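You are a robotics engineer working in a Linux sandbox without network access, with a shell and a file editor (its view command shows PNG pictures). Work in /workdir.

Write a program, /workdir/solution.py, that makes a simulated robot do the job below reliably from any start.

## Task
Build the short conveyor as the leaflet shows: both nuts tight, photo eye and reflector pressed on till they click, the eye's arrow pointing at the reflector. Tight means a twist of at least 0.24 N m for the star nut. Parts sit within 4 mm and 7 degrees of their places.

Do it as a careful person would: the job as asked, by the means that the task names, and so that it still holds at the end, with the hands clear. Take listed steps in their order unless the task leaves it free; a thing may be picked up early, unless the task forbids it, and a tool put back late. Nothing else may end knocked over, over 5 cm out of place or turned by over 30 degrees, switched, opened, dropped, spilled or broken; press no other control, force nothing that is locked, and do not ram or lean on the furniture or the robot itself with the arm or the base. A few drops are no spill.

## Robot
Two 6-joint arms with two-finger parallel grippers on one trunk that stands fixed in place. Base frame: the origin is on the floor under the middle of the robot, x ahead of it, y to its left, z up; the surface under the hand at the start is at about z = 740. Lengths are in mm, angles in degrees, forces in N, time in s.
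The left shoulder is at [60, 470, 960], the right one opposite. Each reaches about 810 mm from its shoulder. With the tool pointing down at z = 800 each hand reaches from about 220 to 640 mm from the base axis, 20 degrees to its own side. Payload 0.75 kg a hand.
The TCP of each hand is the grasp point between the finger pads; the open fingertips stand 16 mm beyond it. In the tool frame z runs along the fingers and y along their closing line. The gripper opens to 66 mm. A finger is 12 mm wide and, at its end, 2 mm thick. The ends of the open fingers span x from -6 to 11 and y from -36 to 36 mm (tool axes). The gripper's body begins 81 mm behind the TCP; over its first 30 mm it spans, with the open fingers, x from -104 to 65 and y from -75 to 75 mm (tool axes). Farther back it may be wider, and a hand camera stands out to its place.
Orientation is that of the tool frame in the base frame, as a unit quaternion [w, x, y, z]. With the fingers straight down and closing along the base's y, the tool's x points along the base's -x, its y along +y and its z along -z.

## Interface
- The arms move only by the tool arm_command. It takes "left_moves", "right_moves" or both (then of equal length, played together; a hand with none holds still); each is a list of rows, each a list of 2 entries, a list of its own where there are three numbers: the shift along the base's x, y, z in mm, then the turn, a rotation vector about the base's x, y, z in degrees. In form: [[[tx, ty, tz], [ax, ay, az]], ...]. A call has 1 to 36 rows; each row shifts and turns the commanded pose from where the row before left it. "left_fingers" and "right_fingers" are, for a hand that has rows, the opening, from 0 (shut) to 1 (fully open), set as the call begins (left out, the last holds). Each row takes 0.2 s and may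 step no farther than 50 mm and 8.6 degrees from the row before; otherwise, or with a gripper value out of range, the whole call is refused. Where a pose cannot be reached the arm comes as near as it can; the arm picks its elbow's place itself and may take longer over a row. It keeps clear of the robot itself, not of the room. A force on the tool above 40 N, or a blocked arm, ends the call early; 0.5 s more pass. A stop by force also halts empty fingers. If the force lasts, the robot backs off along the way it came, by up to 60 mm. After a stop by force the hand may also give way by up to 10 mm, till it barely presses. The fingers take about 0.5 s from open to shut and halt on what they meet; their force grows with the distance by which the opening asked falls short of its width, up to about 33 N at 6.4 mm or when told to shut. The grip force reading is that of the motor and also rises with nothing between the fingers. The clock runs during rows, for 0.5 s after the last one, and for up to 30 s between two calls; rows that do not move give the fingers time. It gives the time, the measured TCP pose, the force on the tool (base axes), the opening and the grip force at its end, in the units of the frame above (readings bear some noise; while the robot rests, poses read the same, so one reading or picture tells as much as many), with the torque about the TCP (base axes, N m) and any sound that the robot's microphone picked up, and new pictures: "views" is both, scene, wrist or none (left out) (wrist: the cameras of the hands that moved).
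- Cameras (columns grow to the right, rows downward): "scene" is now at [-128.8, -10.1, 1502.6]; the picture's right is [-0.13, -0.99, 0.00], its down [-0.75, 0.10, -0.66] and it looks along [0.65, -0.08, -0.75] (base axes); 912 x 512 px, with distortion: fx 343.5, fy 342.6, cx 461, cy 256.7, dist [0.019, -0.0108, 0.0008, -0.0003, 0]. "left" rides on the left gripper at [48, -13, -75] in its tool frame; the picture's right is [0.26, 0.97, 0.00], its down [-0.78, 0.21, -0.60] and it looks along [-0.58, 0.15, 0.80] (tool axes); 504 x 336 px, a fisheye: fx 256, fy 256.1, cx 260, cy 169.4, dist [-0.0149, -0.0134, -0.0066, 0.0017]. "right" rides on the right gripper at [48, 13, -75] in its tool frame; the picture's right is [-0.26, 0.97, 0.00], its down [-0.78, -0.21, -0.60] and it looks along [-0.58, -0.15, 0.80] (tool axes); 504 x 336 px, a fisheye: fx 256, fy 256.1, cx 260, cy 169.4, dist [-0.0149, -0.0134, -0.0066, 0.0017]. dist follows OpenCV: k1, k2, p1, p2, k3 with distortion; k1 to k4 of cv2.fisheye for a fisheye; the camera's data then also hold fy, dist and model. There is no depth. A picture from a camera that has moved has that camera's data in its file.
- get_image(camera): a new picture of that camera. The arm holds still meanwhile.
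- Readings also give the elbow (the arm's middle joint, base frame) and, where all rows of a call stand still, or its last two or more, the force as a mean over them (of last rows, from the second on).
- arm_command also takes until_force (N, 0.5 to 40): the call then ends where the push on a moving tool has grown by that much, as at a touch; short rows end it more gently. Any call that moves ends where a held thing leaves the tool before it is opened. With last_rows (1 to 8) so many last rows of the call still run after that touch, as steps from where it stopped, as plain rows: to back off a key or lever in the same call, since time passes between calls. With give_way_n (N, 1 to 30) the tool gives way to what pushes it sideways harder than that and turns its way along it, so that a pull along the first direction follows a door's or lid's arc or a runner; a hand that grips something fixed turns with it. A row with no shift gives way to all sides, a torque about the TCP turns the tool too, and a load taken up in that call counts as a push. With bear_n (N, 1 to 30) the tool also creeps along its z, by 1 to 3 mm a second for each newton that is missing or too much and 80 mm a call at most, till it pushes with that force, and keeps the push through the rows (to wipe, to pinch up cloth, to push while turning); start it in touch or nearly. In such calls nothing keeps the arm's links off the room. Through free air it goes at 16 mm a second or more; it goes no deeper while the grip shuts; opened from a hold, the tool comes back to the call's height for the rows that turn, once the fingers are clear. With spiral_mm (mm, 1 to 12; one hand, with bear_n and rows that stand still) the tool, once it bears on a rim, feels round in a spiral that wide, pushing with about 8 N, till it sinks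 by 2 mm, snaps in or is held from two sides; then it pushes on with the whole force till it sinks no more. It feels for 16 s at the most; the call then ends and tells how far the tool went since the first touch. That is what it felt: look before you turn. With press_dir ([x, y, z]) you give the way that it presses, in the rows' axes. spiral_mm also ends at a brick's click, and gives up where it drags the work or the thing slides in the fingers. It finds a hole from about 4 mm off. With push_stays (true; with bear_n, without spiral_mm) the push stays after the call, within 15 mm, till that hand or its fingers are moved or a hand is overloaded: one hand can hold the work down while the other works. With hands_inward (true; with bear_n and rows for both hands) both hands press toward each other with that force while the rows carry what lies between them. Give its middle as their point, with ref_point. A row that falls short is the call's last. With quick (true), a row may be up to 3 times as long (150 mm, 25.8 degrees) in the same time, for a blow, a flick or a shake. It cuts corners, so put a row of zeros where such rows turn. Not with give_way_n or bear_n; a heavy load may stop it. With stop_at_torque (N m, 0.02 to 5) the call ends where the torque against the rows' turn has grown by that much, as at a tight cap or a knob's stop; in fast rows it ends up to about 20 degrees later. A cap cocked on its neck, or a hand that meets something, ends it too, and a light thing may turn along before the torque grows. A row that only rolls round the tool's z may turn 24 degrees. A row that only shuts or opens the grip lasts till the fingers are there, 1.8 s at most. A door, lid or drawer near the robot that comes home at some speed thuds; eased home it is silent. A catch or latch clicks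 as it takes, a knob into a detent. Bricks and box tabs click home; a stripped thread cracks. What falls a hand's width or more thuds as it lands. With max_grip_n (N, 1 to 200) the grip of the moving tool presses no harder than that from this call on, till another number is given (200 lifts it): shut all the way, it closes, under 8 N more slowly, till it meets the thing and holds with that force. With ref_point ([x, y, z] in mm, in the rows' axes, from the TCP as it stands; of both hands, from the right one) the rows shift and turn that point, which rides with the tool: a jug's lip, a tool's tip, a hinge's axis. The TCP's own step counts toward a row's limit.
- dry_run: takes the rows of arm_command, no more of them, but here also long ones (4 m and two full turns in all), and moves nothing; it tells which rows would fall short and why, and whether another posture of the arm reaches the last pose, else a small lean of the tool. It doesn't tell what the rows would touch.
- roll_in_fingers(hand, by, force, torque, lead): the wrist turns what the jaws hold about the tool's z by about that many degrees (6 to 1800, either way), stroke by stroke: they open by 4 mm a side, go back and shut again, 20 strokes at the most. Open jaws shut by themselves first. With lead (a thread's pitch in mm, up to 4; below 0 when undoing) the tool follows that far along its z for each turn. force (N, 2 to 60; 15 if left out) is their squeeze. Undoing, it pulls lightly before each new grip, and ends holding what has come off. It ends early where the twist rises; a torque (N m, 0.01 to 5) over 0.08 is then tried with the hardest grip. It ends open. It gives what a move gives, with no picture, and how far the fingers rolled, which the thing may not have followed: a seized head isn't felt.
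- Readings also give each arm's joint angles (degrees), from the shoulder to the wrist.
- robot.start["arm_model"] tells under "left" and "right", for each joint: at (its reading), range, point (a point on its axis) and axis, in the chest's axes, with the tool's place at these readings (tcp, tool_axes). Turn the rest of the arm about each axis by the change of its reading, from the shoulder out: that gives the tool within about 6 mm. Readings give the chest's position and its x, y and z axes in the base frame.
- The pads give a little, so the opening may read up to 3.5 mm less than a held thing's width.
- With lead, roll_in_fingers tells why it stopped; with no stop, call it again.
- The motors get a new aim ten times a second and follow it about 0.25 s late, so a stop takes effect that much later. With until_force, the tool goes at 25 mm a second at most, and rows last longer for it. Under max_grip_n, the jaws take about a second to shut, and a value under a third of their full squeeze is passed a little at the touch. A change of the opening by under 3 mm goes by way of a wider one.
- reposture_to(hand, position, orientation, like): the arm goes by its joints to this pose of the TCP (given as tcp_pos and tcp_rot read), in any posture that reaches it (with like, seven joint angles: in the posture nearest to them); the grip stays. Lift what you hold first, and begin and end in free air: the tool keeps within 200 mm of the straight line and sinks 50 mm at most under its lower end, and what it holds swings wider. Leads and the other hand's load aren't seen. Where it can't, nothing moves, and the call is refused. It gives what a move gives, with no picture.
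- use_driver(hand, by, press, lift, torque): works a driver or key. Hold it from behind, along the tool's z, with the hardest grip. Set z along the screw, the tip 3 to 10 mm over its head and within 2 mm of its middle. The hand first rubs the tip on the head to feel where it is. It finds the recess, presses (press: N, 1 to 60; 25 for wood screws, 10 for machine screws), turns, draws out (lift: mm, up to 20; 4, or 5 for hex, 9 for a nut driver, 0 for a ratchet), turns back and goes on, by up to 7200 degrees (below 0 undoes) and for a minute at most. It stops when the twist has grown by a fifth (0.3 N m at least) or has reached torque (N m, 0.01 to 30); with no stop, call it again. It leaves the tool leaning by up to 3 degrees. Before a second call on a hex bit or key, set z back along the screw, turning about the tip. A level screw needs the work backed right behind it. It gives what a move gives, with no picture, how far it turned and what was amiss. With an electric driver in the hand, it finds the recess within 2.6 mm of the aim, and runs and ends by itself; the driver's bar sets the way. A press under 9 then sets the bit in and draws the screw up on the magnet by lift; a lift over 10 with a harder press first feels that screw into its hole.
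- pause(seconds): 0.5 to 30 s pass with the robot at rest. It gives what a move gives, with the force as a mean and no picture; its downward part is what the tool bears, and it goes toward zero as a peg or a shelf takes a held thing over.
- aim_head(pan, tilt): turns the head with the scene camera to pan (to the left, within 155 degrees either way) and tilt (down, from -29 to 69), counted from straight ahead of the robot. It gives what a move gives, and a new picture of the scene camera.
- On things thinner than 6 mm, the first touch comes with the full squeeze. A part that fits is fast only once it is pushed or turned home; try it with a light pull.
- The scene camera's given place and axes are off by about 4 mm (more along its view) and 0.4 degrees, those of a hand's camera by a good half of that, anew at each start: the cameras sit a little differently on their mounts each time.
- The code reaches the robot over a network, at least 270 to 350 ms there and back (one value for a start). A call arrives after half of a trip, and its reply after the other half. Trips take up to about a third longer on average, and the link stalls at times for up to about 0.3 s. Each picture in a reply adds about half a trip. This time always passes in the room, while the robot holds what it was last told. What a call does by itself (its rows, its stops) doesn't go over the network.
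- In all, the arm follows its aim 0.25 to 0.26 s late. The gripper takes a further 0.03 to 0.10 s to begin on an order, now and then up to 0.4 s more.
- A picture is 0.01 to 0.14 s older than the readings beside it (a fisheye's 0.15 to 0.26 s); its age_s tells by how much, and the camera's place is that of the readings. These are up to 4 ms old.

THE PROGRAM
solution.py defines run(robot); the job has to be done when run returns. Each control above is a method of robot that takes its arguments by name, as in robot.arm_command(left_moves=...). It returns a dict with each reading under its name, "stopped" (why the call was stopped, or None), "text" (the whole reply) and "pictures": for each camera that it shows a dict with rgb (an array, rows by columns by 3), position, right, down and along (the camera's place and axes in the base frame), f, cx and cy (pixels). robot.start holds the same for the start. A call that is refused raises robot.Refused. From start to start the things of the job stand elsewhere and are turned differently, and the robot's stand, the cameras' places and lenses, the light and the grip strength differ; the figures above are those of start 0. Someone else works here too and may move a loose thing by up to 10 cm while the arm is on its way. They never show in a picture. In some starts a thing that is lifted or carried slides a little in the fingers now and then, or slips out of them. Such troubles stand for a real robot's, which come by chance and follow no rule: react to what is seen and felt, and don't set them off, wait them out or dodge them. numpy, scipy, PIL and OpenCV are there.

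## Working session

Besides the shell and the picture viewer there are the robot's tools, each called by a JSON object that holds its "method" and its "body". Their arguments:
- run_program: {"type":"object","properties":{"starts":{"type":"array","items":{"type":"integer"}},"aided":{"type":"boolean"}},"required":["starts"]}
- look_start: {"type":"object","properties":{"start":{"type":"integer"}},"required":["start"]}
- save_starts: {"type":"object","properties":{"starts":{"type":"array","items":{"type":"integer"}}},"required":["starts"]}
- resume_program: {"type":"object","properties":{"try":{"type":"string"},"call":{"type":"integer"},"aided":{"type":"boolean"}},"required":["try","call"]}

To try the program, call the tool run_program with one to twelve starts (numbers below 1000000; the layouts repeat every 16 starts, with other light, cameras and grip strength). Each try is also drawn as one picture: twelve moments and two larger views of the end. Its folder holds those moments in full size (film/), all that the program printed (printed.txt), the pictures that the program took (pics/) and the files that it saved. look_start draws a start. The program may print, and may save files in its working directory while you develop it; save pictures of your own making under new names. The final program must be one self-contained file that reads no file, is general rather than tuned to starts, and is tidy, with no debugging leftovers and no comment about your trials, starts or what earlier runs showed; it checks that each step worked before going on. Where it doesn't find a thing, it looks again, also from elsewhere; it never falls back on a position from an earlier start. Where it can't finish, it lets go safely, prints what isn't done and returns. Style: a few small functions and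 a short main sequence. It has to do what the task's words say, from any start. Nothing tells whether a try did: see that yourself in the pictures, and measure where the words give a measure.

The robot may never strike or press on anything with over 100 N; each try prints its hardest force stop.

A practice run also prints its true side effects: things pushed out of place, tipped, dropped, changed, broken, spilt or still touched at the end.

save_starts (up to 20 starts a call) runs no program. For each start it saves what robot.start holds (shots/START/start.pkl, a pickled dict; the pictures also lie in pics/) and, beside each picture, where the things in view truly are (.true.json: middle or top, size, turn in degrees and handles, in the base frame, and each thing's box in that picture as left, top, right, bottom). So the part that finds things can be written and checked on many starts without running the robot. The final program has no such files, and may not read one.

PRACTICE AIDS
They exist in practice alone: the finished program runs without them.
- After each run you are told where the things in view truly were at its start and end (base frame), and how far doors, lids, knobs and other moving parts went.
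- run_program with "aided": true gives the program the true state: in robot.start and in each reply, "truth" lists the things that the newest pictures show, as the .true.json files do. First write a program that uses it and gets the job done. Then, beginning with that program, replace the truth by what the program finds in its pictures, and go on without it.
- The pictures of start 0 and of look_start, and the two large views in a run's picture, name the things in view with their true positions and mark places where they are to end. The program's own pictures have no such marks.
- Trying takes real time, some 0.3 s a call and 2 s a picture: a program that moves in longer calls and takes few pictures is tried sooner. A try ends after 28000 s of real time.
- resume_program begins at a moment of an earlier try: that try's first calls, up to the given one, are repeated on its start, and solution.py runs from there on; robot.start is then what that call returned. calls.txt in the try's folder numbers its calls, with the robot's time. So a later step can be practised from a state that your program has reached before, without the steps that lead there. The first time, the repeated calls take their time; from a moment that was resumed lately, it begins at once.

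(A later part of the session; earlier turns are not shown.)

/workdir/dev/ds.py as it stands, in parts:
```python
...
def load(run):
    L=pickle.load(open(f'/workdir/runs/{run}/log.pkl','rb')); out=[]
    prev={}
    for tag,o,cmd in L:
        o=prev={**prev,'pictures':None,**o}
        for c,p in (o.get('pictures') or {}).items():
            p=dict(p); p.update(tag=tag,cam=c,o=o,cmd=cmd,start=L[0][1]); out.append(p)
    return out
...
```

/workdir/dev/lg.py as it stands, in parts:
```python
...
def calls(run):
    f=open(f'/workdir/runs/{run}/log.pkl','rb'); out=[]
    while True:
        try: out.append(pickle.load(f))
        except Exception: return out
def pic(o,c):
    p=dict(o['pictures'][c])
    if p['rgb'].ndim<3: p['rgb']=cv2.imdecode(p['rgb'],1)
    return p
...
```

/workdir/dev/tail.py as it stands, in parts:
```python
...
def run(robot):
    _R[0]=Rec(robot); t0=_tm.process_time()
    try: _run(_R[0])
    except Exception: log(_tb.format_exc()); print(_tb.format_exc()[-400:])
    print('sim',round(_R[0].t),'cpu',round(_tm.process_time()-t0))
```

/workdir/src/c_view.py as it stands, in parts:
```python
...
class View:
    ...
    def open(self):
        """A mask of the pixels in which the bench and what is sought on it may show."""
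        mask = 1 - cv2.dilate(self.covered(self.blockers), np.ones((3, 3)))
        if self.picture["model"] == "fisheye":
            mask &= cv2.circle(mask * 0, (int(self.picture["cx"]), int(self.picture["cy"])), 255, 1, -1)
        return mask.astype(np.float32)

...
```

```bash
cd /workdir && cat src/h_job.py src/z_main.py dev/rec.py dev/tail.py dev/sol.py dev/lg.py
```

```text
# ---------------------------------------------------------------- handling

class Builder:
    """Finds, moves and fits the parts."""

    def __init__(self, robot):
        self.robot, self.hands = robot, Hands(robot)
        self.layout, self.scene_error = None, np.eye(4)

    def scene(self, pan=0):
        picture = self.hands.note(self.robot.aim_head(pan=pan, tilt=50))["pictures"]["scene"]
        return View(picture, self.scene_error @ camera_pose(picture))

    def get_ready(self):
        self.hands.send({arm: arm.commands([arm.parking], 40) for arm in self.hands.arms}, fingers=66)
        view = self.scene()
        bench = Bench(view)
        view.open = view.open * bench.pixels
        things = find_parts(view, KIT)
        frame = calibrate(self.hands, things[0].place)
        self.scene_error = shift(*(frame - things[0].place)[:2, 3])
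        for thing in things:
            thing.place = self.scene_error @ thing.place
        things[0].place = frame
        self.layout = Layout(self.hands.arms, bench, things)

    def park(self, arm):
        if np.linalg.norm((arm.tool - arm.parking)[:3, 3]) > 60:
            self.travel(arm, arm.parking)

    def travel(self, arm, goal, part=None, held=None, **options):
        """Takes the hand, and the part that it holds, to the goal, no higher than it must."""
        start, best = arm.tool, (-np.inf,)
        way, shapes = arm.way(start, goal), [(hand(round(arm.width)), np.eye(4))]
        shapes += [(part.kind.shape, held)] if part else []
        for level in min(start[2, 3], goal[2, 3]) + np.arange(0, 220, 20):
            heights = np.linspace(max(start[2, 3], level), max(goal[2, 3], level), len(way))
            raised = [shift(z=height - tool[2, 3]) @ tool for height, tool in zip(heights, way)]
            room = min(self.layout.gap((shape, tool @ place), part) for tool in raised for shape, place in shapes)
            best = max(best, (room - level / 50, raised), key=first)
            if room >= AMPLE:
                break
        up, over = best[1][0], best[1][-1]
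        if up[2, 3] > start[2, 3] + 5:
            self.hands.move(arm, up, speed=20)
        self.hands.move(arm, over, speed=35, **options)
        if over[2, 3] > goal[2, 3] + 5 and not self.hands.reply["stopped"]:
            self.hands.move(arm, goal, speed=20)
        if self.hands.reply["stopped"]:
            raise Trouble("the hand was stopped on its way")

    def view(self, arm, *blockers):
        picture = self.hands.picture(arm)
        return View(picture, arm.tool @ arm.mount, [(jaws(round(arm.width)), arm.tool), *blockers])

    def look_at(self, arm, part):
        """Corrects the part's place from a picture of the hand's camera."""
        view = self.view(arm, self.layout.assembly)
        for radius in (0, 25, 130):
            start = view.find(part.kind, part.place[:2, 3], radius)[1] if radius else part.place
            if start is not None:
                _, place = view.settle(part.kind, start)
                score, place = view.fit(part.kind.shape, place, (3, 3, 2, 0.5, 0.5, 3), (3, 2, 2))
                if score > 0.6 and view.coloured(part.kind, place) > 0.6:
                    part.place = place
                    return
        raise Trouble(f"the {part.kind.name} isn't where it was")

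    def look_at_frame(self, view):
        score, place = view.fit(*self.layout.assembly, (4, 4, 2, 0.4, 0.4, 2))
        if score < 0.5:
            raise Trouble("the frame isn't where it was")
        self.layout.frame.place = place

    def pick(self, part, seat, way):
        """Looks at the part, grips it and gives the plan for it."""
        plan = self.layout.plan(part, seat, way)
        for back in (90, 40, 40, 40):
            arm, last = plan.arm, plan.pick
            self.park(self.hands.left if arm is self.hands.right else self.hands.right)
            self.travel(arm, last @ shift(z=-back), fingers=66)
            self.look_at(arm, part)
            plan = self.layout.plan(part, seat, way)
            if back < 90 and plan.arm is arm and np.abs(step_between(last, plan.pick)).max() < 6:
                break
        grip = part.kind.grips[plan.grip]
        self.hands.reach(arm, plan.pick @ shift(z=-25), 2, fingers=grip.opening)
        self.hands.reach(arm, plan.pick, 1.5, speed=8)
        self.hands.rest([arm], 4, fingers=0)
        if not -6 < arm.width - grip.width < 4 + 10 * (grip.pick != grip.hold).any():
            raise Trouble(f"the fingers missed the {part.kind.name}")
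        return plan

    def look_in_hand(self, arm, part, held):
        """The part's pose in the tool frame, and a view of what lies beyond it."""
        view = self.view(arm)
        own = View(view.picture, arm.mount, [(jaws(round(arm.width)), np.eye(4))])
        score, held = own.fit(part.kind.shape, held, (3, 0.7, 3, 1, 4, 1), (8, 6, 4, 3, 2, 2))
        if score < 0.4 or arm.width < 2:
            raise Trouble(f"the {part.kind.name} is not in the hand")
        part.place = arm.tool @ held
        view.blockers.append(part.body)
        return held, view

    def let_go(self, arm, opening):
        self.hands.rest([arm], 3, fingers=opening)
        self.hands.move(arm, arm.tool @ shift(z=-45), speed=10)

    def put_down(self, part, plan):
        arm, kind = plan.arm, part.kind
        held = inv(kind.grips[plan.grip].hold)
        spot = plan.spot @ kind.alike[arm.strain(kind.tools(plan.spot, "hold")[:, plan.grip]).argmin()]
        self.travel(arm, shift(z=30) @ spot @ inv(held), part, held)
        held, _ = self.look_in_hand(arm, part, held)
        self.hands.reach(arm, shift(z=10) @ spot @ inv(held), 3)
        self.hands.move(arm, shift(z=-2) @ spot @ inv(held), speed=5)
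        part.place = spot
        self.let_go(arm, kind.grips[plan.grip].opening)

    def line_up(self, arm, part, held, target, height):
        """Brings the held part over its target on the frame; gives its pose in the tool frame."""
        for _ in range(4):
            held, view = self.look_in_hand(arm, part, held)
            self.look_at_frame(view)
            goal = shift(z=height) @ self.layout.frame.place @ target @ inv(held)
            off = np.linalg.norm(step_between(arm.tool, goal) * (1, 1, 0.3, 2, 2, 2))
            self.hands.reach(arm, goal, 0.8, speed=8)
            if off < 3:
                break
        return held

    def lower(self, arm, goal, depth):
        """Lets the held part down to the goal; tells whether it got there."""
        for height in np.linspace(depth, 0, 1 + int(np.ceil(depth / 7)))[1:]:
            for _ in range(2):
                self.hands.move(arm, shift(z=height) @ goal, speed=5)
                if arm.tool[2, 3] < goal[2, 3] + height + 2.5:
                    break
            else:
                self.hands.rest([arm], 4, bear_n=8, spiral_mm=4, press_dir=[0, 0, -1])
                if arm.tool[2, 3] > goal[2, 3] + height + 2.5:
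                    return False
        return True

    def fit(self, part, plan, seat):
        arm, kind, frame = plan.arm, part.kind, self.layout.frame
        grip = kind.grips[plan.grip]
        held = inv(grip.hold)
        target = shift(z=seat.drop) @ seat.place @ kind.alike[seat.costs(arm, frame.place)[:, plan.grip].argmin()]
        free = seat.depth - seat.drop
        self.travel(arm, shift(z=free + 20) @ frame.place @ target @ inv(held), part, held)
        held = self.line_up(arm, part, held, target, free + 4)
        goal = frame.place @ target @ inv(held)
        if kind is NUT:
            self.lower(arm, shift(z=free) @ goal, 4)
            self.hands.rest([arm], 4, bear_n=6, spiral_mm=3)
            for _ in range(3):
                self.hands.note(self.robot.roll_in_fingers(hand=arm.name, by=1800, torque=0.4, lead=1.5))
                if "1800" not in self.hands.reply["text"]:
                    break
        elif kind in (EYE, REFLECTOR):
            self.lower(arm, shift(z=5) @ goal, free - 1)
            self.hands.rest([arm], 8, bear_n=20, press_dir=[0, 0, -1])
        else:
            self.lower(arm, goal, free + 4)
        part.place = arm.tool @ held
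        self.let_go(arm, grip.width + (5 if kind is BRAKE else 10))
        view = self.view(arm)
        self.layout.parts.remove(part)
        self.layout.fitted += 1

    def drag(self):
        """Two hands take the frame to its stand, in as many goes as their reach needs."""
        hands, layout = self.hands, self.layout
        for _ in range(6):
            if np.abs(step_between(layout.frame.place, layout.stand()) / (10, 10, 9, 9, 9, 4)).max() < 1:
                return
            way, grips = layout.drag_grips(layout.way_to_stand())
            for arm, grip in grips.items():
                self.travel(arm, way[0] @ grip.pick @ shift(z=-70), fingers=grip.opening + 8)
                self.look_at_frame(self.view(arm))
                hands.reach(arm, layout.frame.place @ grip.pick @ shift(z=-25), 3)
                hands.reach(arm, layout.frame.place @ grip.pick, 2.5, speed=8)
            error = on_bench(*planar(layout.frame.place)) @ inv(way[0])
            hands.rest(hands.arms, 4, fingers=0)
            for piece in np.array_split(way[1:], 1 + len(way) // 6):
                hands.send({arm: arm.commands(shift(z=3) @ error @ piece @ grip.hold, 40) for arm, grip in grips.items()})
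                if hands.reply["stopped"]:
                    break
            ends = [planar(arm.tool @ inv(grip.hold)) for arm, grip in grips.items()]
            layout.frame.place = on_bench(*(np.mean(ends, axis=0)[:2]), ends[0][2] + wrap(ends[1][2] - ends[0][2]) / 2)
            hands.rest(hands.arms, 3, fingers=42)
            hands.send({arm: arm.commands([arm.tool @ shift(z=-60)], 15) for arm in grips})
            self.look_at_frame(self.view(hands.left))
            layout.frame.place = on_bench(*planar(layout.frame.place))
            for arm in hands.arms:
                self.park(arm)
        raise Trouble("the frame won't come to its stand")

    def nearest(self, parts, seat, way):
        return min((part for part in parts if part.kind is seat.kind), key=lambda part: self.layout.plan(part, seat, way).cost)

    def make_room(self):
        """Clears the frame's way, and passes parts across that the other hand has to fit."""
        way, waiting = self.layout.way_to_stand(), list(self.layout.parts)
        for seat in sorted((seat for seat in SEATS if not seat.kind.raised), key=lambda seat: seat.kind is not BAR):
            part = self.nearest(waiting, seat, way)
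            waiting.remove(part)
            for _ in range(3):
                if self.layout.plan(part, seat, way).spot is None:
                    break
                plan = self.pick(part, seat, way)
                if plan.spot is None:
                    self.let_go(plan.arm, 66)
                else:
                    self.put_down(part, plan)

    def fill(self, seat):
        way = [self.layout.frame.place]
        part = self.nearest(self.layout.parts, seat, way)
        for _ in range(3):
            plan = self.pick(part, seat, way)
            if plan.spot is None:
                return self.fit(part, plan, seat)
            self.put_down(part, plan)


def run(robot):
    builder = Builder(robot)
    try:
        builder.get_ready()
        builder.make_room()
        builder.drag()
        for seat in SEATS:
            builder.fill(seat)
    except Trouble as trouble:
        print("Not done:", trouble)
    for arm in builder.hands.arms:
        builder.park(arm)

# ---- dev recorder
import pickle as _pk, time as _tm
np.set_printoptions(precision=1, suppress=True, linewidth=170)
class Rec:
    def __init__(s,robot):
        s.r=robot; s.start=robot.start; s.Refused=robot.Refused; s.f=open('log.pkl','wb'); s.n=0; s.tag=''; s.t=0
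        s.put('start',{},robot.start)
    def put(s,name,kw,out):
        o=dict(out)
        o['pictures']={c:{**p,'rgb':cv2.imencode('.png',p['rgb'])[1]} for c,p in (out.get('pictures') or {}).items()}
        _pk.dump((s.n,s.tag,name,kw,o),s.f); s.f.flush(); s.t=out.get('time_s',s.t)
    def __getattr__(s,name):
        def call(**kw):
            out=getattr(s.r,name)(**kw); s.n+=1; s.put(name,kw,out); return out
        return call
_L=[]
def log(*a):
    if not _L: _L.append(open('dev.txt','w'))
    print(*a,file=_L[0],flush=True)

# ---- dev tracing
import os as _os, traceback as _tb
_R=[None]; _depth=[0]; _fits=[]
_os.makedirs('ov',exist_ok=True); cv2.setNumThreads(1)
def _short(x):
    if isinstance(x,np.ndarray) and x.shape==(4,4): return str(np.r_[x[:3,3],heading(x[:3,0]),np.degrees(np.arccos(min(1,abs(x[2,2]))))])
    if isinstance(x,Thing): return x.kind.name+_short(x.place)
    if isinstance(x,Arm): return x.name
    if isinstance(x,Seat): return f'seat{SEATS.index(x)}'
    if isinstance(x,tuple) and hasattr(x,'_fields') and 'spot' in x._fields: return f'plan({x.cost:.1f} {x.arm.name} g{x.grip} {_short(x.pick)} {None if x.spot is None else planar(x.spot)})'
    if isinstance(x,(int,float,bool,str,np.floating,np.bool_)): return str(round(float(x),1)) if isinstance(x,float) else str(x)
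    return ''
def _trace(cls,name):
    f=getattr(cls,name)
    def g(self,*a,**k):
        log(' '*_depth[0]+f'>{name} #{_R[0].n} t{_R[0].t:.0f}',*[_short(x) for x in a]); _depth[0]+=1; _R[0].tag=name
        try: r=f(self,*a,**k)
        except Trouble as e: log(' '*_depth[0]+f'!{name}',e); raise
        finally: _depth[0]-=1
        if _short(r): log(' '*_depth[0]+f'<{name}',_short(r))
        return r
    setattr(cls,name,g)
for _n in [n for n,f in vars(Builder).items() if callable(f) and n[0]!='_' and n not in('view','nearest','park')]: _trace(Builder,_n)
_fit=View.fit
def _fit2(self,shape,place,spread,*a):
    sc,P=_fit(self,shape,place,spread,*a)
    if __import__('sys')._getframe(1).f_code.co_name not in('settle','<listcomp>','<genexpr>'):
        n=f'{_R[0].n:04d}_{sum(x==_R[0].n for x in _fits)}'; _fits.append(_R[0].n)
        log(' '*_depth[0]+f'fit {n} {sc:.2f}',step_between(place,P))
        _pk.dump((self.camera,place,P,sc,_R[0].tag,self.edges(shape,P)[1].astype(np.float32)),open(f'ov/{n}.pkl','wb'))
    return sc,P
View.fit=_fit2
_move=Hands.move
def _move2(self,arm,*goals,**k):
    r=_move(self,arm,*goals,**k); log(' '*_depth[0]+f'. #{_R[0].n} z{goals[-1][2,3]-BENCH:.0f} err',step_between(goals[-1],arm.tool),'F',np.array(r[arm.name+'_wrist_force']).round(),'w',arm.width,r['stopped'] or ''); return r
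Hands.move=_move2
_note=Hands.note
def _note2(self,r):
    _note(self,r)
    extra=[l for l in r['text'].split('\n') if not any(l.startswith(p) for p in('time_s','left','right','chest','head ','The picture','pictures'))and l.strip()]
    if extra: log(' '*_depth[0]+f'~ #{_R[0].n}',' | '.join(extra)[:400])
    return r
Hands.note=_note2
_run=run
def run(robot):
    _R[0]=Rec(robot); t0=_tm.process_time()
    try: _run(_R[0])
    except Exception: log(_tb.format_exc()); print(_tb.format_exc()[-400:])
    print('sim',round(_R[0].t),'cpu',round(_tm.process_time()-t0))
import glob,sys,os,time,json,pickle
sys.path.insert(0,'/workdir/dev')
for _f in sorted(glob.glob('/workdir/src/[a-z]_*.py')):
    exec(compile(open(_f).read(),_f,'exec'))
from lg import *
np.set_printoptions(precision=2, suppress=True, linewidth=170)
def overlay(v,items,s=2,rot=True):
    im=cv2.resize(v.picture['rgb'][:,:,::-1],None,fx=s,fy=s,interpolation=cv2.INTER_CUBIC)
    for it in items:
        for u in v.edges(it[0],it[1])[1]: cv2.circle(im,(int((u[0]+.5)*s*16-8),int((u[1]+.5)*s*16-8)),12,it[2] if len(it)>2 else (255,0,255),-1,cv2.LINE_AA,4)
    return np.ascontiguousarray(im[::-1,::-1]) if rot and v.picture['model']=='fisheye' else im
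def sheet(ims,cols,out='/tmp/a.png',scale=1):
    H=max(i.shape[0] for i in ims);W=max(i.shape[1] for i in ims)
    ims=[np.pad(i,((0,H-i.shape[0]),(0,W-i.shape[1]),(0,0))) for i in ims]
    while len(ims)%cols: ims.append(np.zeros_like(ims[0]))
    im=np.vstack([np.hstack(ims[i:i+cols]) for i in range(0,len(ims),cols)])
    cv2.imwrite(out,cv2.resize(im,None,fx=scale,fy=scale,interpolation=cv2.INTER_AREA))
def scatter(x,y,cols,sizes,title,W=400,H=210,yr=None):
    im=np.full((H,W,3),255,np.uint8); x0,x1=x.min(),x.max()+1e-6; y0,y1=yr or (y.min(),y.max()+1e-6)
    st=10**np.floor(np.log10((y1-y0)/2)); st*=(5 if (y1-y0)/st>15 else 1)
    for g in np.arange(np.ceil(y0/st)*st,y1,st):
        v=int(H-10-(g-y0)/(y1-y0)*(H-25)); cv2.line(im,(0,v),(W,v),(220,220,220)); cv2.putText(im,f'{g:.1f}',(0,v),0,.33,(0,0,0))
    for a,b,c,s in zip(x,y,cols,sizes): cv2.circle(im,(int(30+(a-x0)/(x1-x0)*(W-40)),int(H-10-(b-y0)/(y1-y0)*(H-25))),int(s),tuple(map(int,c)),-1)
    cv2.putText(im,f'{title} x {x0:.0f}..{x1:.0f}',(40,11),0,.38,(0,0,0)); return im
import pickle,cv2,numpy as np
def calls(run):
    f=open(f'/workdir/runs/{run}/log.pkl','rb'); out=[]
    while True:
        try: out.append(pickle.load(f))
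        except Exception: return out
def pic(o,c):
    p=dict(o['pictures'][c])
    if p['rgb'].ndim<3: p['rgb']=cv2.imdecode(p['rgb'],1)
    return p
def opened(o): return {**o,'pictures':{c:pic(o,c) for c in o['pictures']}}
```

View /workdir/start0/pics/000_scene.png

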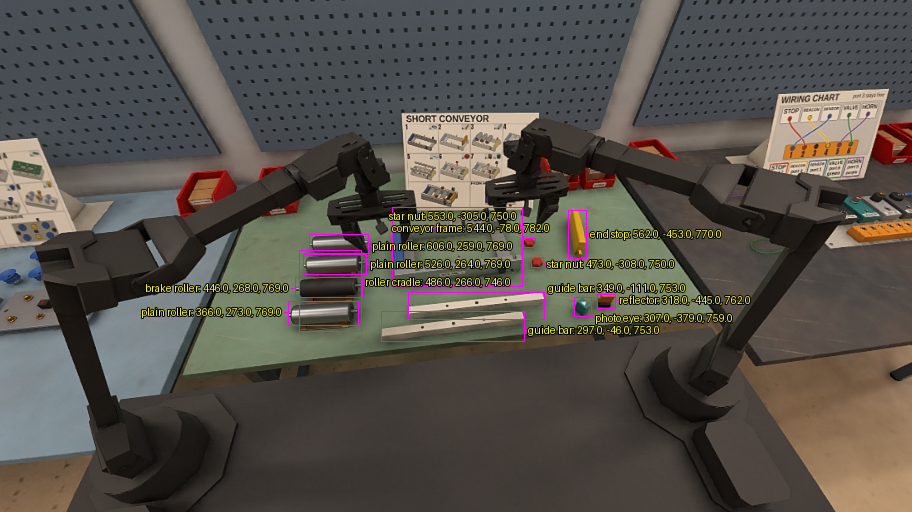

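```bash
cd /workdir && cat > dev/ov.py <<'E'
# usage: ov.py run id[:crop] ...   (id = NNNN_k or NNNN for the bare picture)
import sys,pickle,glob,cv2,numpy as np
sys.path.insert(0,'/workdir/dev')
from lg import *
def sheet(ims,cols,out='/tmp/a.png'):
    H=max(i.shape[0] for i in ims);W=max(i.shape[1] for i in ims)
    ims=[np.pad(i,((0,H-i.shape[0]),(0,W-i.shape[1]),(0,0))) for i in ims]
    while len(ims)%cols: ims.append(np.zeros_like(ims[0]))
    cv2.imwrite(out,np.vstack([np.hstack(ims[i:i+cols]) for i in range(0,len(ims),cols)]))
ims=[];run=None;s=1.3;cols=2;crop=None;cache={};gain=1
for a in sys.argv[1:]:
    if 'start' in a: run=a; C=cache.setdefault(run,calls(run)); continue
    if a.startswith('s='): s=float(a[2:]); continue
    if a.startswith('g='): gain=float(a[2:]); continue
    if a.startswith('c='): cols=int(a[2:]); continue
    if a.startswith('crop='): crop=[int(x) for x in a[5:].split(',')] if a[5:] else None; continue
    n=int(a.split('_')[0].rstrip('lr')); o=C[n][4]
    cam=[c for c in o['pictures'] if a[-1] not in 'lr' or c[0]==a[-1]][0]; p=pic(o,cam)
    im=cv2.resize(np.uint8(np.clip(p['rgb'][:,:,::-1]*float(gain),0,255)),None,fx=s,fy=s,interpolation=cv2.INTER_CUBIC)
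    lab=a
    fs=sorted(glob.glob(f'/workdir/runs/{run}/ov/{n:04d}_{a.split("_")[1]}.pkl')) if '_' in a else []
    for f,col in zip(fs,[(255,0,255),(255,255,0),(0,255,0),(0,128,255)]*3):
        d=pickle.load(open(f,'rb')); lab+=f' {d[3]:.2f}'
        for u in d[5]: cv2.circle(im,(int((u[0]+.5)*s*16-8),int((u[1]+.5)*s*16-8)),9,col,-1,cv2.LINE_AA,4)
    if cam!='scene': im=np.ascontiguousarray(im[::-1,::-1])
    if crop: im=np.ascontiguousarray(im[int(crop[1]*s):int(crop[3]*s),int(crop[0]*s):int(crop[2]*s)])
    cv2.putText(im,run[-7:]+' '+lab,(4,14),0,.45,(0,255,255)); ims.append(im)
sheet(ims,min(cols,len(ims)))
E
sed -i "s/'The picture','pictures'))/'The picture','pictures','stops so far'))/" dev/tail.py
for s in 0 5 6 8; do echo == $s; grep -v '~ #' runs/010_start$s/dev.txt | tail -22 | cut -c1-170; done
```

```text
== 0
   . #214 z140 err [ 6.2 -2.6  3.   0.6 -1.4 -0.1] F [-8. 12. -0.] w 47.3 
   . #215 z101 err [ 0.4  1.4 -5.9  0.5 -0.3  0.1] F [ 3. -2.  2.] w 47.3 
  >line_up #215 t543 left plain roller[529.8 263.7 769.3  -3.3   0. ] [ -0.   0.   9. -90.  10.] [-114.    0.   43.    0.   42.] 35
   >look_in_hand #215 t543 left plain roller[529.8 263.7 769.3  -3.3   0. ] [ -0.   0.   9. -90.  10.]
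    fit 0216_0 0.88 [ 0.9 -0.2  0.8  0.   0.6  0.2]
   >look_at_frame #216 t544 
    fit 0216_1 0.69 [ 0.4  1.1 -0.4  0.   0.   0.6]
   . #217 z85 err [ 0.1  2.8 -5.2  0.4  0.  -0.3] F [ 2. -4.  2.] w 47.3 
   . #218 z85 err [-0.9  2.2 -5.1  0.4  0.5 -0.1] F [-5.  8. -7.] w 47.3 
   . #219 z85 err [ 0.6 -0.1 -0.9 -0.1  0.2  0.3] F [-4.  5. -5.] w 47.3 
   . #220 z85 err [ 0.8 -0.7  0.2 -0.2 -0.2  0.2] F [ 10. -14.  -8.] w 47.3 
   >look_in_hand #220 t550 left plain roller[505.9   5.3 827.4 179.2  42.6] [  0.9  -0.2   9.8 -89.8  10.6]
    fit 0221_0 0.92 [ 0.5 -0.  -0.1 -0.  -0.1  0.1]
   >look_at_frame #221 t550 
    fit 0221_1 0.00 [0. 0. 0. 0. 0. 0.]
    !look_at_frame the frame isn't where it was
   !line_up the frame isn't where it was
  !fit the frame isn't where it was
 !fill the frame isn't where it was
>travel #221 t550 left [ 200.  564. 1050. -160.    0.]
 . #222 z166 err [ -0.7  -2.  -10.9   1.    0.8  -0.6] F [  1.   1. -12.] w 47.3 
 . #223 z310 err [ 0.4 -9.  32.8  3.   0.2  1.3] F [  1.   0. -12.] w 47.3 
== 5
  >look_at #99 t304 left star nut[319.  -31.8 739.4 -29.7   0. ]
   fit 0100_0 0.97 [ 0.2 -0.3 -0.6  0.   0.   0.1]
  . #101 z47 err [ -2.1   2.7 -12.7   0.8   0.7  -0. ] F [-8. 16.  5.] w 45.6 
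  . #102 z47 err [ -2.2   0.7 -11.7   0.7   0.4  -0. ] F [ 1. -2. -6.] w 45.6 
  . #103 z47 err [-1.4  1.1 -5.4  0.6  0.2 -0.1] F [  9. -19.  -9.] w 45.6 
  . #104 z47 err [ 0.4  0.7 -0.3  0.1 -0.1 -0.1] F [  8. -18.  -6.] w 45.6 
  . #105 z22 err [ 0.5 -0.5  6.1 -0.7 -0.2  0.6] F [-7. 16.  5.] w 45.6 
  . #106 z22 err [ 1.1 -2.4 -0.4 -0.2 -0.1 -0.2] F [-8. 18.  4.] w 45.6 
  . #107 z22 err [ 2.3 -2.2  0.2 -0.1 -0.2 -0.2] F [ 3. -6. -5.] w 45.6 
  . #108 z22 err [-1.   1.6 -4.1  0.5  0.2 -0.2] F [ 10. -19.  -6.] w 45.6 
 <pick plan(5.9 left g6 [318.4 -30.9 762.4 120.7  10. ] [345. 240.   0.])
 >put_down #109 t318 star nut[319.2 -32.2 738.6 -29.3   0. ] plan(5.9 left g6 [318.4 -30.9 762.4 120.7  10. ] [345. 240.   0.])
  >travel #109 t318 left [343.6 240.8 793.9 150.   10. ] star nut[319.2 -32.2 738.6 -29.3   0. ] [  2.6   0.   23.8 -90.   10. ]
   . #110 z39 err [ 0.3 -1.6  1.3 -0.5 -0.2  0.5] F [  9. -17.  -8.] w 30.4 
   . #111 z54 err [-1.6 -2.1  9.1  0.1 -0.2 -0.2] F [ 9. -8. -7.] w 30.4 
  >look_in_hand #111 t323 left star nut[319.2 -32.2 738.6 -29.3   0. ] [  2.6   0.   23.8 -90.   10. ]
   fit 0112_0 0.11 [-0.3 -0.  -0.3 -0.   0.1  0. ]
   !look_in_hand the star nut is not in the hand
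  !put_down the star nut is not in the hand
 !make_room the star nut is not in the hand
>travel #112 t324 left [ 200.  564. 1050. -160.    0.]
 . #113 z310 err [ 4.5 -7.  20.6  1.  -3.8 -0.3] F [-5. -5. -9.] w 30.4 
== 6
  >travel #68 t239 right [ 632.7 -153.2  819.    61.2   41.9]
   . #69 z99 err [ -3.6  -0.1 -14.1  -0.7   1.4  -0.2] F [-21.  -8.   3.] w 66.0 
   . #70 z79 err [ -3.    0.8 -11.2  -0.6   0.9   0.3] F [6. 0. 5.] w 66.0 
  >look_at #70 t243 right end stop[642.9 -74.8 740.4   6.2   0.1]
   fit 0071_0 0.85 [-0.  -0.   0.1  0.   0.  -0. ]
  . #72 z68 err [ -3.5  -2.6 -15.   -0.2   1.4  -0.2] F [-20.  -8.   5.] w 66.0 
  . #73 z68 err [ -2.1   0.1 -12.7  -0.5   1.   -0.2] F [-8. -4. -4.] w 66.0 
  . #74 z68 err [ 0.1  0.8 -5.5  0.1  0.4 -0.1] F [16.  7. -8.] w 66.0 
  . #75 z68 err [ 1.1  0.3  1.4 -0.1 -0.2  0.1] F [24.  9. -7.] w 66.0 
  . #76 z49 err [-3.1 -1.1  3.3 -0.  -0.2  0.3] F [-22.  -9.   5.] w 66.0 
  . #77 z49 err [ 1.6  0.5  0.9 -0.  -0.2 -0.3] F [-24. -10.   5.] w 66.0 
  . #78 z49 err [ 0.7  1.1  0.7 -0.1  0.   0.1] F [-1. -0. -4.] w 66.0 
 <pick plan(15.2 right g20 [ 644.8 -130.1  789.3   61.3   41.9] [ 370. -570.   90.])
 >put_down #79 t256 end stop[642.  -75.1 740.6   6.4   0.2] plan(15.2 right g20 [ 644.8 -130.1  789.3   61.3   41.9] [ 370. -570.   90.])
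  >travel #79 t256 right [ 426.  -570.   818.7  180.    42. ] end stop[642.  -75.1 740.6   6.4   0.2] [  9.1   0.   73.7 -90.   42. ]
   . #80 z251 err [ 5.8  0.5  2.2  0.3 -0.  -0.4] F [-13.  -5.  -7.] w 0.0 
   . #81 z251 err [ 223.7  443.1    2.2    0.1    0.2 -118.4] F [-7. -3. -1.] w 0.0 stopped in row 1 (right hand): the held thing left the tool; the commanded pose is now
   !travel the hand was stopped on its way
  !put_down the hand was stopped on its way
 !make_room the hand was stopped on its way
>travel #81 t261 right [ 200. -564. 1050.  160.    0.]
 . #83 z310 err [1.4 6.8 9.9 1.2 1.5 0.4] F [ 7. -4.  3.] w 0.0 
== 8
   . #53 z65 err [-2.4  1.2 -9.8  0.9  0.9 -0.1] F [ 1. -0.  5.] w 65.9 
  >look_at #53 t199 left guide bar[356.   62.8 740.8  86.    0. ]
   fit 0054_0 0.88 [-0.1  0.5  0.7  0.  -0.2  0. ]
  . #55 z51 err [-1.1  1.8 -3.7  0.6  0.1 -0.2] F [ 6. -8. -0.] w 35.8 
  . #56 z51 err [-1.   0.5 -2.8  0.3  0.3  0.1] F [ 1. -3. -2.] w 35.8 
  . #57 z26 err [-0.9  4.8 -5.3  0.8  0.4 -0.2] F [0. 0. 5.] w 35.8 
  . #58 z26 err [-1.3  1.7 -4.5  0.2  0.3 -0. ] F [-3.  5. -4.] w 35.8 
  . #59 z26 err [-0.5  0.8 -3.1  0.3 -0.1 -0. ] F [-1.  2. -7.] w 35.8 
  . #60 z26 err [ 0.4  0.4 -1.   0.3  0.2  0. ] F [-2.  3. -8.] w 35.8 
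 <pick plan(5.7 left g5 [356.   63.3 765.8  86.    0.2] [495. 600.   0.])
 >put_down #61 t211 guide bar[356.   63.3 741.8  86.    0.2] plan(5.7 left g5 [356.   63.3 765.8  86.    0.2] [495. 600.   0.])
  >travel #61 t211 left [495. 600. 794. 180.   0.] guide bar[356.   63.3 741.8  86.    0.2] [  0.   0.  24. 180.   0.]
   . #62 z146 err [ 3.4 -4.3 -1.9 -0.4 -0.5  0.3] F [ 4. -6.  4.] w 0.2 stopped in row 7 (left hand): the held thing left the tool; the commanded pose is now the measured
   . #63 z146 err [-4.8 -4.2  0.9  0.2 -0.5 -0.1] F [-14.  -5.  -1.] w 0.2 
   . #64 z54 err [-0.7 -1.  -2.4  0.   0.2  0.4] F [3. 0. 5.] w 0.2 
  >look_in_hand #64 t221 left guide bar[356.   63.3 741.8  86.    0.2] [  0.   0.  24. 180.   0.]
   fit 0065_0 0.00 [ 0.  0.  0. -0.  0. -0.]
   !look_in_hand the guide bar is not in the hand
  !put_down the guide bar is not in the hand
 !make_room the guide bar is not in the hand
>travel #65 t222 left [ 200.  564. 1050. -160.    0.]
 . #66 z310 err [ 3.1 -0.7  1.7 -0.1 -0.2  0.2] F [ 2.  0. -8.] w 0.2 
```

```bash
cd /workdir && python3 dev/ov.py 010_start0 216_* 221_* 010_start5 112_0 010_start6 71_0
```

```text
(no output)
```

View /tmp/a.png

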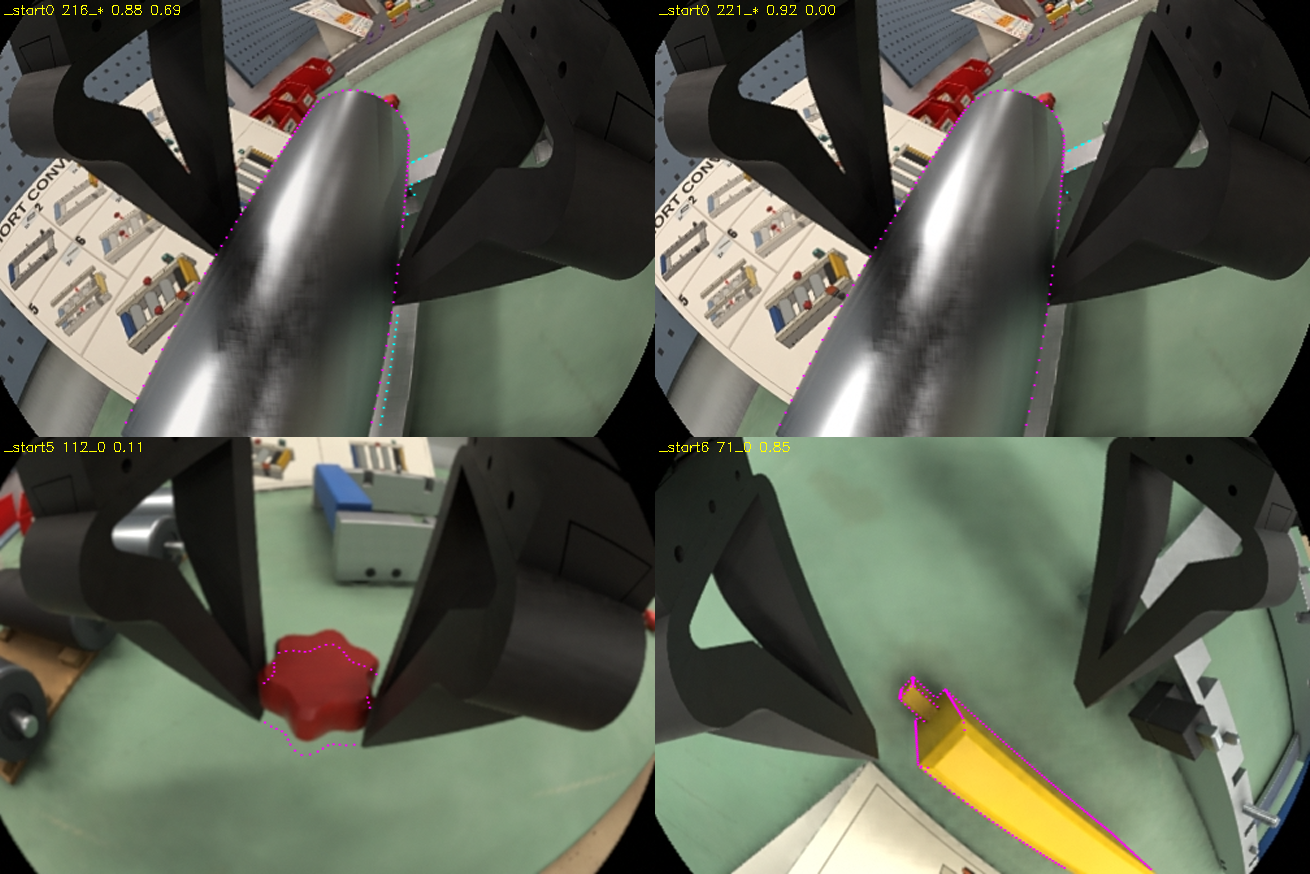

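```bash
cd /workdir && python3 - <<'E'
import sys; sys.path.insert(0,'dev')
from lg import *
for run,rng in(('010_start6',range(78,82)),('010_start8',range(60,64))):
    C=calls(run)
    for n in rng:
        _,tag,name,kw,o=C[n]
        a='right' if run[-1]=='6' else 'left'
        print(run,n,tag,len(kw.get(a+'_moves',[])),kw.get(a+'_fingers'),o['time_s'],o[a+'_tcp_pos'],o[a+'_gripper_width'],o[a+'_grip_force'],o[a+'_wrist_force'],o[a+'_moment'],o['stopped'],[l for l in o['text'].split('\n') if 'sound' in l or 'heard' in l])
print([k for k in o])
print(o['text'])
E
ls runs/010_start8 runs/010_start8/film; cat runs/010_start8/printed.txt; tail -5 runs/010_start8/calls.txt | cut -c1-300
```

```text
010_start6 78 look_at 3 None 253.9 [643.9, -132.7, 785.2] 66.0 0.1 [-1.4, -0.3, -3.7] [0.09, -0.24, -0.2] None []
010_start6 79 look_at 4 0.0 255.9 [643.2, -130.7, 786.1] 19.8 31.8 [16.7, 7.2, -1.2] [0.1, 0.24, 0.21] None []
010_start6 80 travel 11 None 259.9 [652.2, -130.8, 988.1] 0.0 25.2 [-12.6, -5.4, -7.1] [0.22, -0.27, -0.09] None []
010_start6 81 travel 36 None 261.0 [651.4, -131.3, 988.1] 0.0 25.3 [-7.1, -3.1, -1.4] [-0.2, 0.2, 0.1] stopped in row 1 (right hand): the held thing left the tool; the commanded pose is now the measured one []
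010_start8 60 look_at 1 None 209.2 [357.0, 68.2, 763.9] 35.8 0.1 [-2.0, 2.7, -7.5] [-0.29, -0.32, -0.01] None []
010_start8 61 look_at 4 0.0 211.1 [357.3, 67.8, 764.8] 19.7 32.5 [5.5, -7.2, -0.2] [0.11, 0.2, 0.03] None []
010_start8 62 travel 7 None 214.9 [360.1, 62.9, 883.0] 0.2 25.5 [4.4, -5.5, 4.4] [0.27, 0.32, -0.04] stopped in row 7 (left hand): the held thing left the tool; the commanded pose is now the measured one []
010_start8 63 travel 17 None 219.2 [487.0, 596.3, 886.0] 0.2 26.1 [-13.9, -4.9, -1.2] [0.13, -0.34, -0.05] None []
['stopped', 'text', 'time_s', 'left_tcp_pos', 'left_tcp_rot', 'left_wrist_force', 'left_moment', 'left_gripper_width', 'left_grip_force', 'left_joint angles', 'left_elbow', 'right_tcp_pos', 'right_tcp_rot', 'right_wrist_force', 'right_moment', 'right_gripper_width', 'right_grip_force', 'right_joint angles', 'right_elbow', "left joints allow a turn about the tool's z of", 'chest position', 'chest axes', 'head pan, tilt', 'truth', 'pictures']
time_s: 219.2
left_tcp_pos: [487.0, 596.3, 886.0]
left_tcp_rot: [0.001, -0.023, 1.0, -0.02]
left_wrist_force: [-13.9, -4.9, -1.2]
left_moment: [0.13, -0.34, -0.05]
left_gripper_width: 0.2
left_grip_force: 26.1
left_joint angles: [-17.5, 23.6, 0.0, 91.1, 2.5, 65.8, -16.0]
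left_elbow: [228.5, 523.9, 1210.4]
right_tcp_pos: [201.4, -568.4, 1056.8]
right_tcp_rot: [0.009, 0.19, 0.981, -0.021]
right_wrist_force: [0.5, -1.4, 2.4]
right_moment: [0.19, 0.13, 0.02]
right_gripper_width: 35.5
right_grip_force: 0.0
right_joint angles: [-32.7, -37.1, 0.0, 123.0, -1.9, 92.2, -10.9]
right_elbow: [-52.3, -400.3, 1235.5]
left joints allow a turn about the tool's z of: [160.0, -190.0]
chest position: [0.1, -0.1, 960.1]
chest axes: [[1.0, 0.0, 0.0], [0.0, 1.0, 0.0], [0.0, 0.0, 1.0]]
head pan, tilt: [-0.1, 50.0]
runs/010_start8:
calls.txt
dev.txt
film
film.png
log.pkl
ov
pics
printed.txt
solution.py

runs/010_start8/film:
00_0s.png
01_8s.png
02_31s.png
03_58s.png
04_70s.png
05_83s.png
06_100s.png
07_142s.png
08_159s.png
09_190s.png
10_211s.png
11_226s.png
Not done: the guide bar is not in the hand
sim 226 cpu 56
62 214.9 s arm_command
63 219.2 s arm_command
64 221.1 s arm_command
65 222.1 s arm_command
66 225.7 s arm_command
```

```bash
cd /workdir && cat dev/t19.py dev/t20.py; ls runs
```

```text
from sol import *
data=[]
for run in sys.argv[1:]:
    L=calls(run); st=opened(L[0][4])
    for n in ('left','right'):
        a=Arm(n,st); cmd=a.tool; q=a.joints; Q=[]; JI=[]; ends=[]; obs=[]; load=[]; RR=[]; ids=[]
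        for i,tag,name,kw,o in L[1:]:
            if name!='arm_command': continue
            if o['stopped'] or 'bear_n' in kw or tag in('drag','lower'): break
            if n+'_moves' not in kw: continue
            for t,w in kw[n+'_moves']:
                cmd=stepped(cmd,np.r_[t,w]); q=a.inverse(cmd,q); Q.append(q); J=a.forward(q,True)[1]; Ji=np.linalg.inv(J)
                JI.append(np.c_[Ji[:,:3],Ji[:,3:]@cmd[:3,:3]]); RR.append(J[2]*57.3/500); load.append(a.width<60 and o[n+'_grip_force']>10 and a.width>5)
            a.read(o); ends.append(len(Q)-1); obs.append(a.joints); ids.append(i)
        data.append(dict(name=run+n,Q=np.array(Q),JI=np.array(JI),ends=np.array(ends),obs=np.array(obs),load=np.array(load),RR=np.array(RR),ids=ids))
pickle.dump(data,open('/tmp/jd.pkl','wb'))
d=data[0]
for k in range(12,42): print(d['ids'][k],d['Q'][d['ends'][k]][[1,2,4]],d['obs'][k][[1,2,4]],(d['Q'][d['ends'][k]]-d['obs'][k]))
from sol import *
data=pickle.load(open('/tmp/jd.pkl','rb'))
def sim(d,x):
    off,F,F1,b,b1,bl=x.reshape(6,6); C=d['Q']+d['JI']@off; R=np.abs(d['RR']); q=C[0].copy(); out=np.empty_like(C)
    mid=C+b+b1*R+bl*R*d['load'][:,None]; W=np.abs(F+F1*R)
    for k in range(len(C)):
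        q=np.minimum(np.maximum(q,mid[k]-W[k]),mid[k]+W[k]); out[k]=q
    return out[d['ends']]-d['obs']
for d in data:
    x0=np.r_[np.zeros(6),PLAY,np.zeros(24)]; pr=np.r_[np.ones(6)*.02,np.ones(6)*.3,[3,.1,.1,3,3,3],np.ones(6)*.5,[3,.1,.1,3,3,3],[3,.1,.1,3,1,3]]
    x=least_squares(lambda x:np.r_[sim(d,x)[1:].ravel(),(x-x0)*pr],x0,loss='soft_l1',f_scale=.3,max_nfev=15).x; off,F,F1,b,b1,bl=x.reshape(6,6)
    print(d['name'],len(d['obs']),'rms',sim(d,x)[1:].std(0),'off',off.round(1),'\n   F',F,F1[1:3],'b',b,b1[1:3],'load',bl[1:3])
002_start14
003_start0
004_start0
006_start0
006_start1
007_start0
007_start16
007_start32
007_start4
008_start0
008_start1
008_start13
008_start14
008_start2
008_start3
008_start4
008_start5
008_start6
008_start7
008_start8
008_start9
009_start12
009_start7
010_start0
010_start5
010_start6
010_start8
```

```bash
cd /workdir/dev && time python3 t19.py 010_start0 010_start5 010_start6 010_start8 && time python3 t20.py
```

```text
49 [43.48 66.87 62.19] [41.85 69.45 61.94] [ 1.08  1.63 -2.58 -1.62  0.25  1.76]
50 [43.48 66.87 62.19] [41.96 69.27 62.01] [ 1.07  1.52 -2.39 -1.62  0.18  1.74]
51 [48.98 66.03 57.16] [47.13 68.35 57.83] [ 0.92  1.85 -2.33 -1.88 -0.67  2.1 ]
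52 [48.98 66.03 57.16] [47.17 68.35 57.68] [ 0.9   1.81 -2.32 -1.84 -0.53  2.07]
53 [50.82 66.18 54.77] [49.18 67.92 55.43] [ 0.73  1.64 -1.74 -1.84 -0.66  1.78]
54 [48.87 66.9  54.6 ] [49.26 68.06 55.29] [ 0.51 -0.39 -1.16 -1.74 -0.69  1.45]
55 [47.43 67.36 54.97] [48.62 68.2  55.61] [ 0.31 -1.19 -0.84 -1.83 -0.64  1.37]
56 [46.65 67.63 54.57] [47.83 68.4  55.36] [ 0.35 -1.18 -0.78 -1.55 -0.79  1.41]
57 [51.7  65.9  52.52] [50.31 67.66 53.05] [ 0.71  1.39 -1.76 -1.79 -0.54  1.82]
58 [52.5  65.42 52.94] [51.15 67.33 53.06] [ 0.63  1.34 -1.92 -1.83 -0.13  1.94]
59 [52.5  65.42 52.94] [51.23 67.24 53.08] [ 0.63  1.27 -1.83 -1.83 -0.14  1.94]
60 [42.39 61.05 65.54] [44.12 62.56 66.13] [ 0.61 -1.73 -1.51 -1.81 -0.59  1.49]
61 [19.02 99.7  49.23] [ 17.87 101.14  48.76] [ 0.83  1.15 -1.44 -2.08  0.47  2.96]
62 [ 30.49 102.22  38.58] [ 28.92 103.37  38.75] [ 0.99  1.57 -1.15 -1.81 -0.16  2.9 ]
63 [ 30.49 102.22  38.58] [ 29.1  103.25  38.79] [ 1.03  1.39 -1.03 -2.   -0.21  3.07]
64 [ 34.58 100.44  37.  ] [ 33.21 101.98  37.35] [ 1.03  1.36 -1.54 -2.05 -0.35  2.71]
65 [ 32.72 100.09  36.84] [ 33.26 101.45  37.26] [ 1.06 -0.54 -1.37 -2.45 -0.42  2.8 ]
66 [ 35.9  100.86  35.22] [ 34.2  101.33  35.87] [ 0.79  1.69 -0.46 -2.69 -0.65  2.93]
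67 [ 35.9  100.86  35.22] [ 34.4  101.54  35.34] [ 0.81  1.5  -0.67 -2.68 -0.12  2.94]
68 [ 27.55 102.5   40.44] [ 28.65 102.39  40.92] [ 1.01 -1.09  0.11 -2.59 -0.48  3.17]
69 [ 25.22 101.16  43.68] [ 26.31 101.77  44.1 ] [ 1.04 -1.09 -0.61 -1.91 -0.43  2.18]
70 [-38.06 124.66  92.66] [-37.2  123.66  93.3 ] [ 2.44 -0.86  1.   -1.41 -0.64  2.44]
94 [40.9  71.19 59.75] [38.94 74.48 58.47] [ 0.33  1.96 -3.29 -1.05  1.28  0.68]
95 [40.9  71.19 59.75] [39.2  74.09 58.53] [ 0.35  1.7  -2.9  -1.18  1.21  0.86]
96 [46.35 70.42 54.27] [44.28 73.72 53.17] [ 0.37  2.07 -3.29 -1.46  1.09  1.36]
97 [46.35 70.42 54.27] [44.47 73.52 53.18] [ 0.43  1.88 -3.1  -1.47  1.09  1.42]
98 [48.39 69.71 52.96] [46.75 72.14 52.72] [ 0.75  1.65 -2.43 -1.8   0.24  1.7 ]
99 [46.49 70.8  51.97] [46.74 72.54 51.45] [ 0.83 -0.25 -1.74 -1.96  0.52  1.89]
100 [45.41 71.43 52.37] [46.46 72.71 51.64] [ 0.87 -1.04 -1.28 -1.95  0.73  2.02]
101 [44.63 71.86 52.52] [45.32 73.65 51.4 ] [ 0.77 -0.69 -1.79 -1.72  1.12  1.8 ]
010_start0left 84 rms [0.18 0.3  0.43 0.25 0.31 0.42] off [ 1.4  2.6 11.2  1.1 -1.  -0.1] 
   F [0.1  0.37 0.03 0.21 0.26 0.17] [0.81 0.94] b [ 0.12 -0.35  0.2   0.09  0.02 -0.  ] [1.63 0.46] load [0.28 0.29]
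010_start0right 83 rms [0.19 0.27 0.34 0.2  0.29 0.4 ] off [ 3.   1.7  5.8 -0.9 -0.7  0.2] 
   F [0.19 0.44 0.13 0.12 0.07 0.34] [0.8  0.38] b [ 0.14 -0.15  0.23 -0.18  0.17  0.  ] [1.33 0.15] load [ 0.31 -0.15]
010_start5left 52 rms [0.2  0.31 0.34 0.17 0.28 0.28] off [ 1.9  4.1  6.2  0.6 -1.   0.2] 
   F [-0.09  0.49  0.51  0.12  0.23  0.13] [ 0.59 -0.27] b [-0.16  0.34  0.18  0.07 -0.08  0.  ] [1.2  0.27] load [0.06 0.35]
010_start5right 61 rms [0.23 0.25 0.44 0.15 0.37 0.28] off [-4.   2.8  9.8 -1.  -0.5  0.1] 
   F [0.14 0.51 0.41 0.12 0.26 0.16] [0.61 0.13] b [-0.    0.02 -0.67 -0.03  0.05 -0.01] [1.38 1.63] load [-0.1   0.45]
010_start6left 36 rms [0.14 0.2  0.21 0.14 0.28 0.16] off [-1.7 -2.7  4.6  0.9 -0.7  0.3] 
   F [ 0.13  0.32 -0.29  0.07  0.18  0.15] [0.85 1.44] b [-0.06 -0.07 -0.26  0.14  0.08  0.  ] [1.37 0.9 ] load [0.18 0.53]
010_start6right 44 rms [0.31 0.3  0.82 0.35 0.45 0.54] off [-0.6  1.   2.3 -1.1 -0.2  0.1] 
   F [0.02 0.76 0.27 0.16 0.24 0.2 ] [0.47 1.04] b [ 0.08 -0.16  1.17 -0.14 -0.06  0.04] [-0.02  0.97] load [0.08 0.31]
010_start8left 24 rms [0.14 0.16 0.15 0.12 0.18 0.24] off [-1.5  2.6  4.8  0.7 -0.7  0.2] 
   F [0.1  0.16 0.88 0.07 0.2  0.12] [ 0.89 -0.88] b [-0.08 -0.12  0.04 -0.03  0.09  0.  ] [1.47 0.38] load [-0.   -0.64]
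010_start8right 37 rms [0.22 0.26 0.26 0.14 0.23 0.17] off [-2.6  1.1  6.9 -0.8 -0.4 -0.3] 
   F [ 0.18  0.85  1.04  0.12  0.17 -0.13] [ 0.33 -1.35] b [-0.18 -0.53  0.25  0.28 -0.05  0.  ] [1.62 0.38] load [-0.   0.1]
real	0m32.421s
user	0m24.516s
sys	0m0.438s

real	0m21.051s
user	0m19.971s
sys	0m0.212s
```

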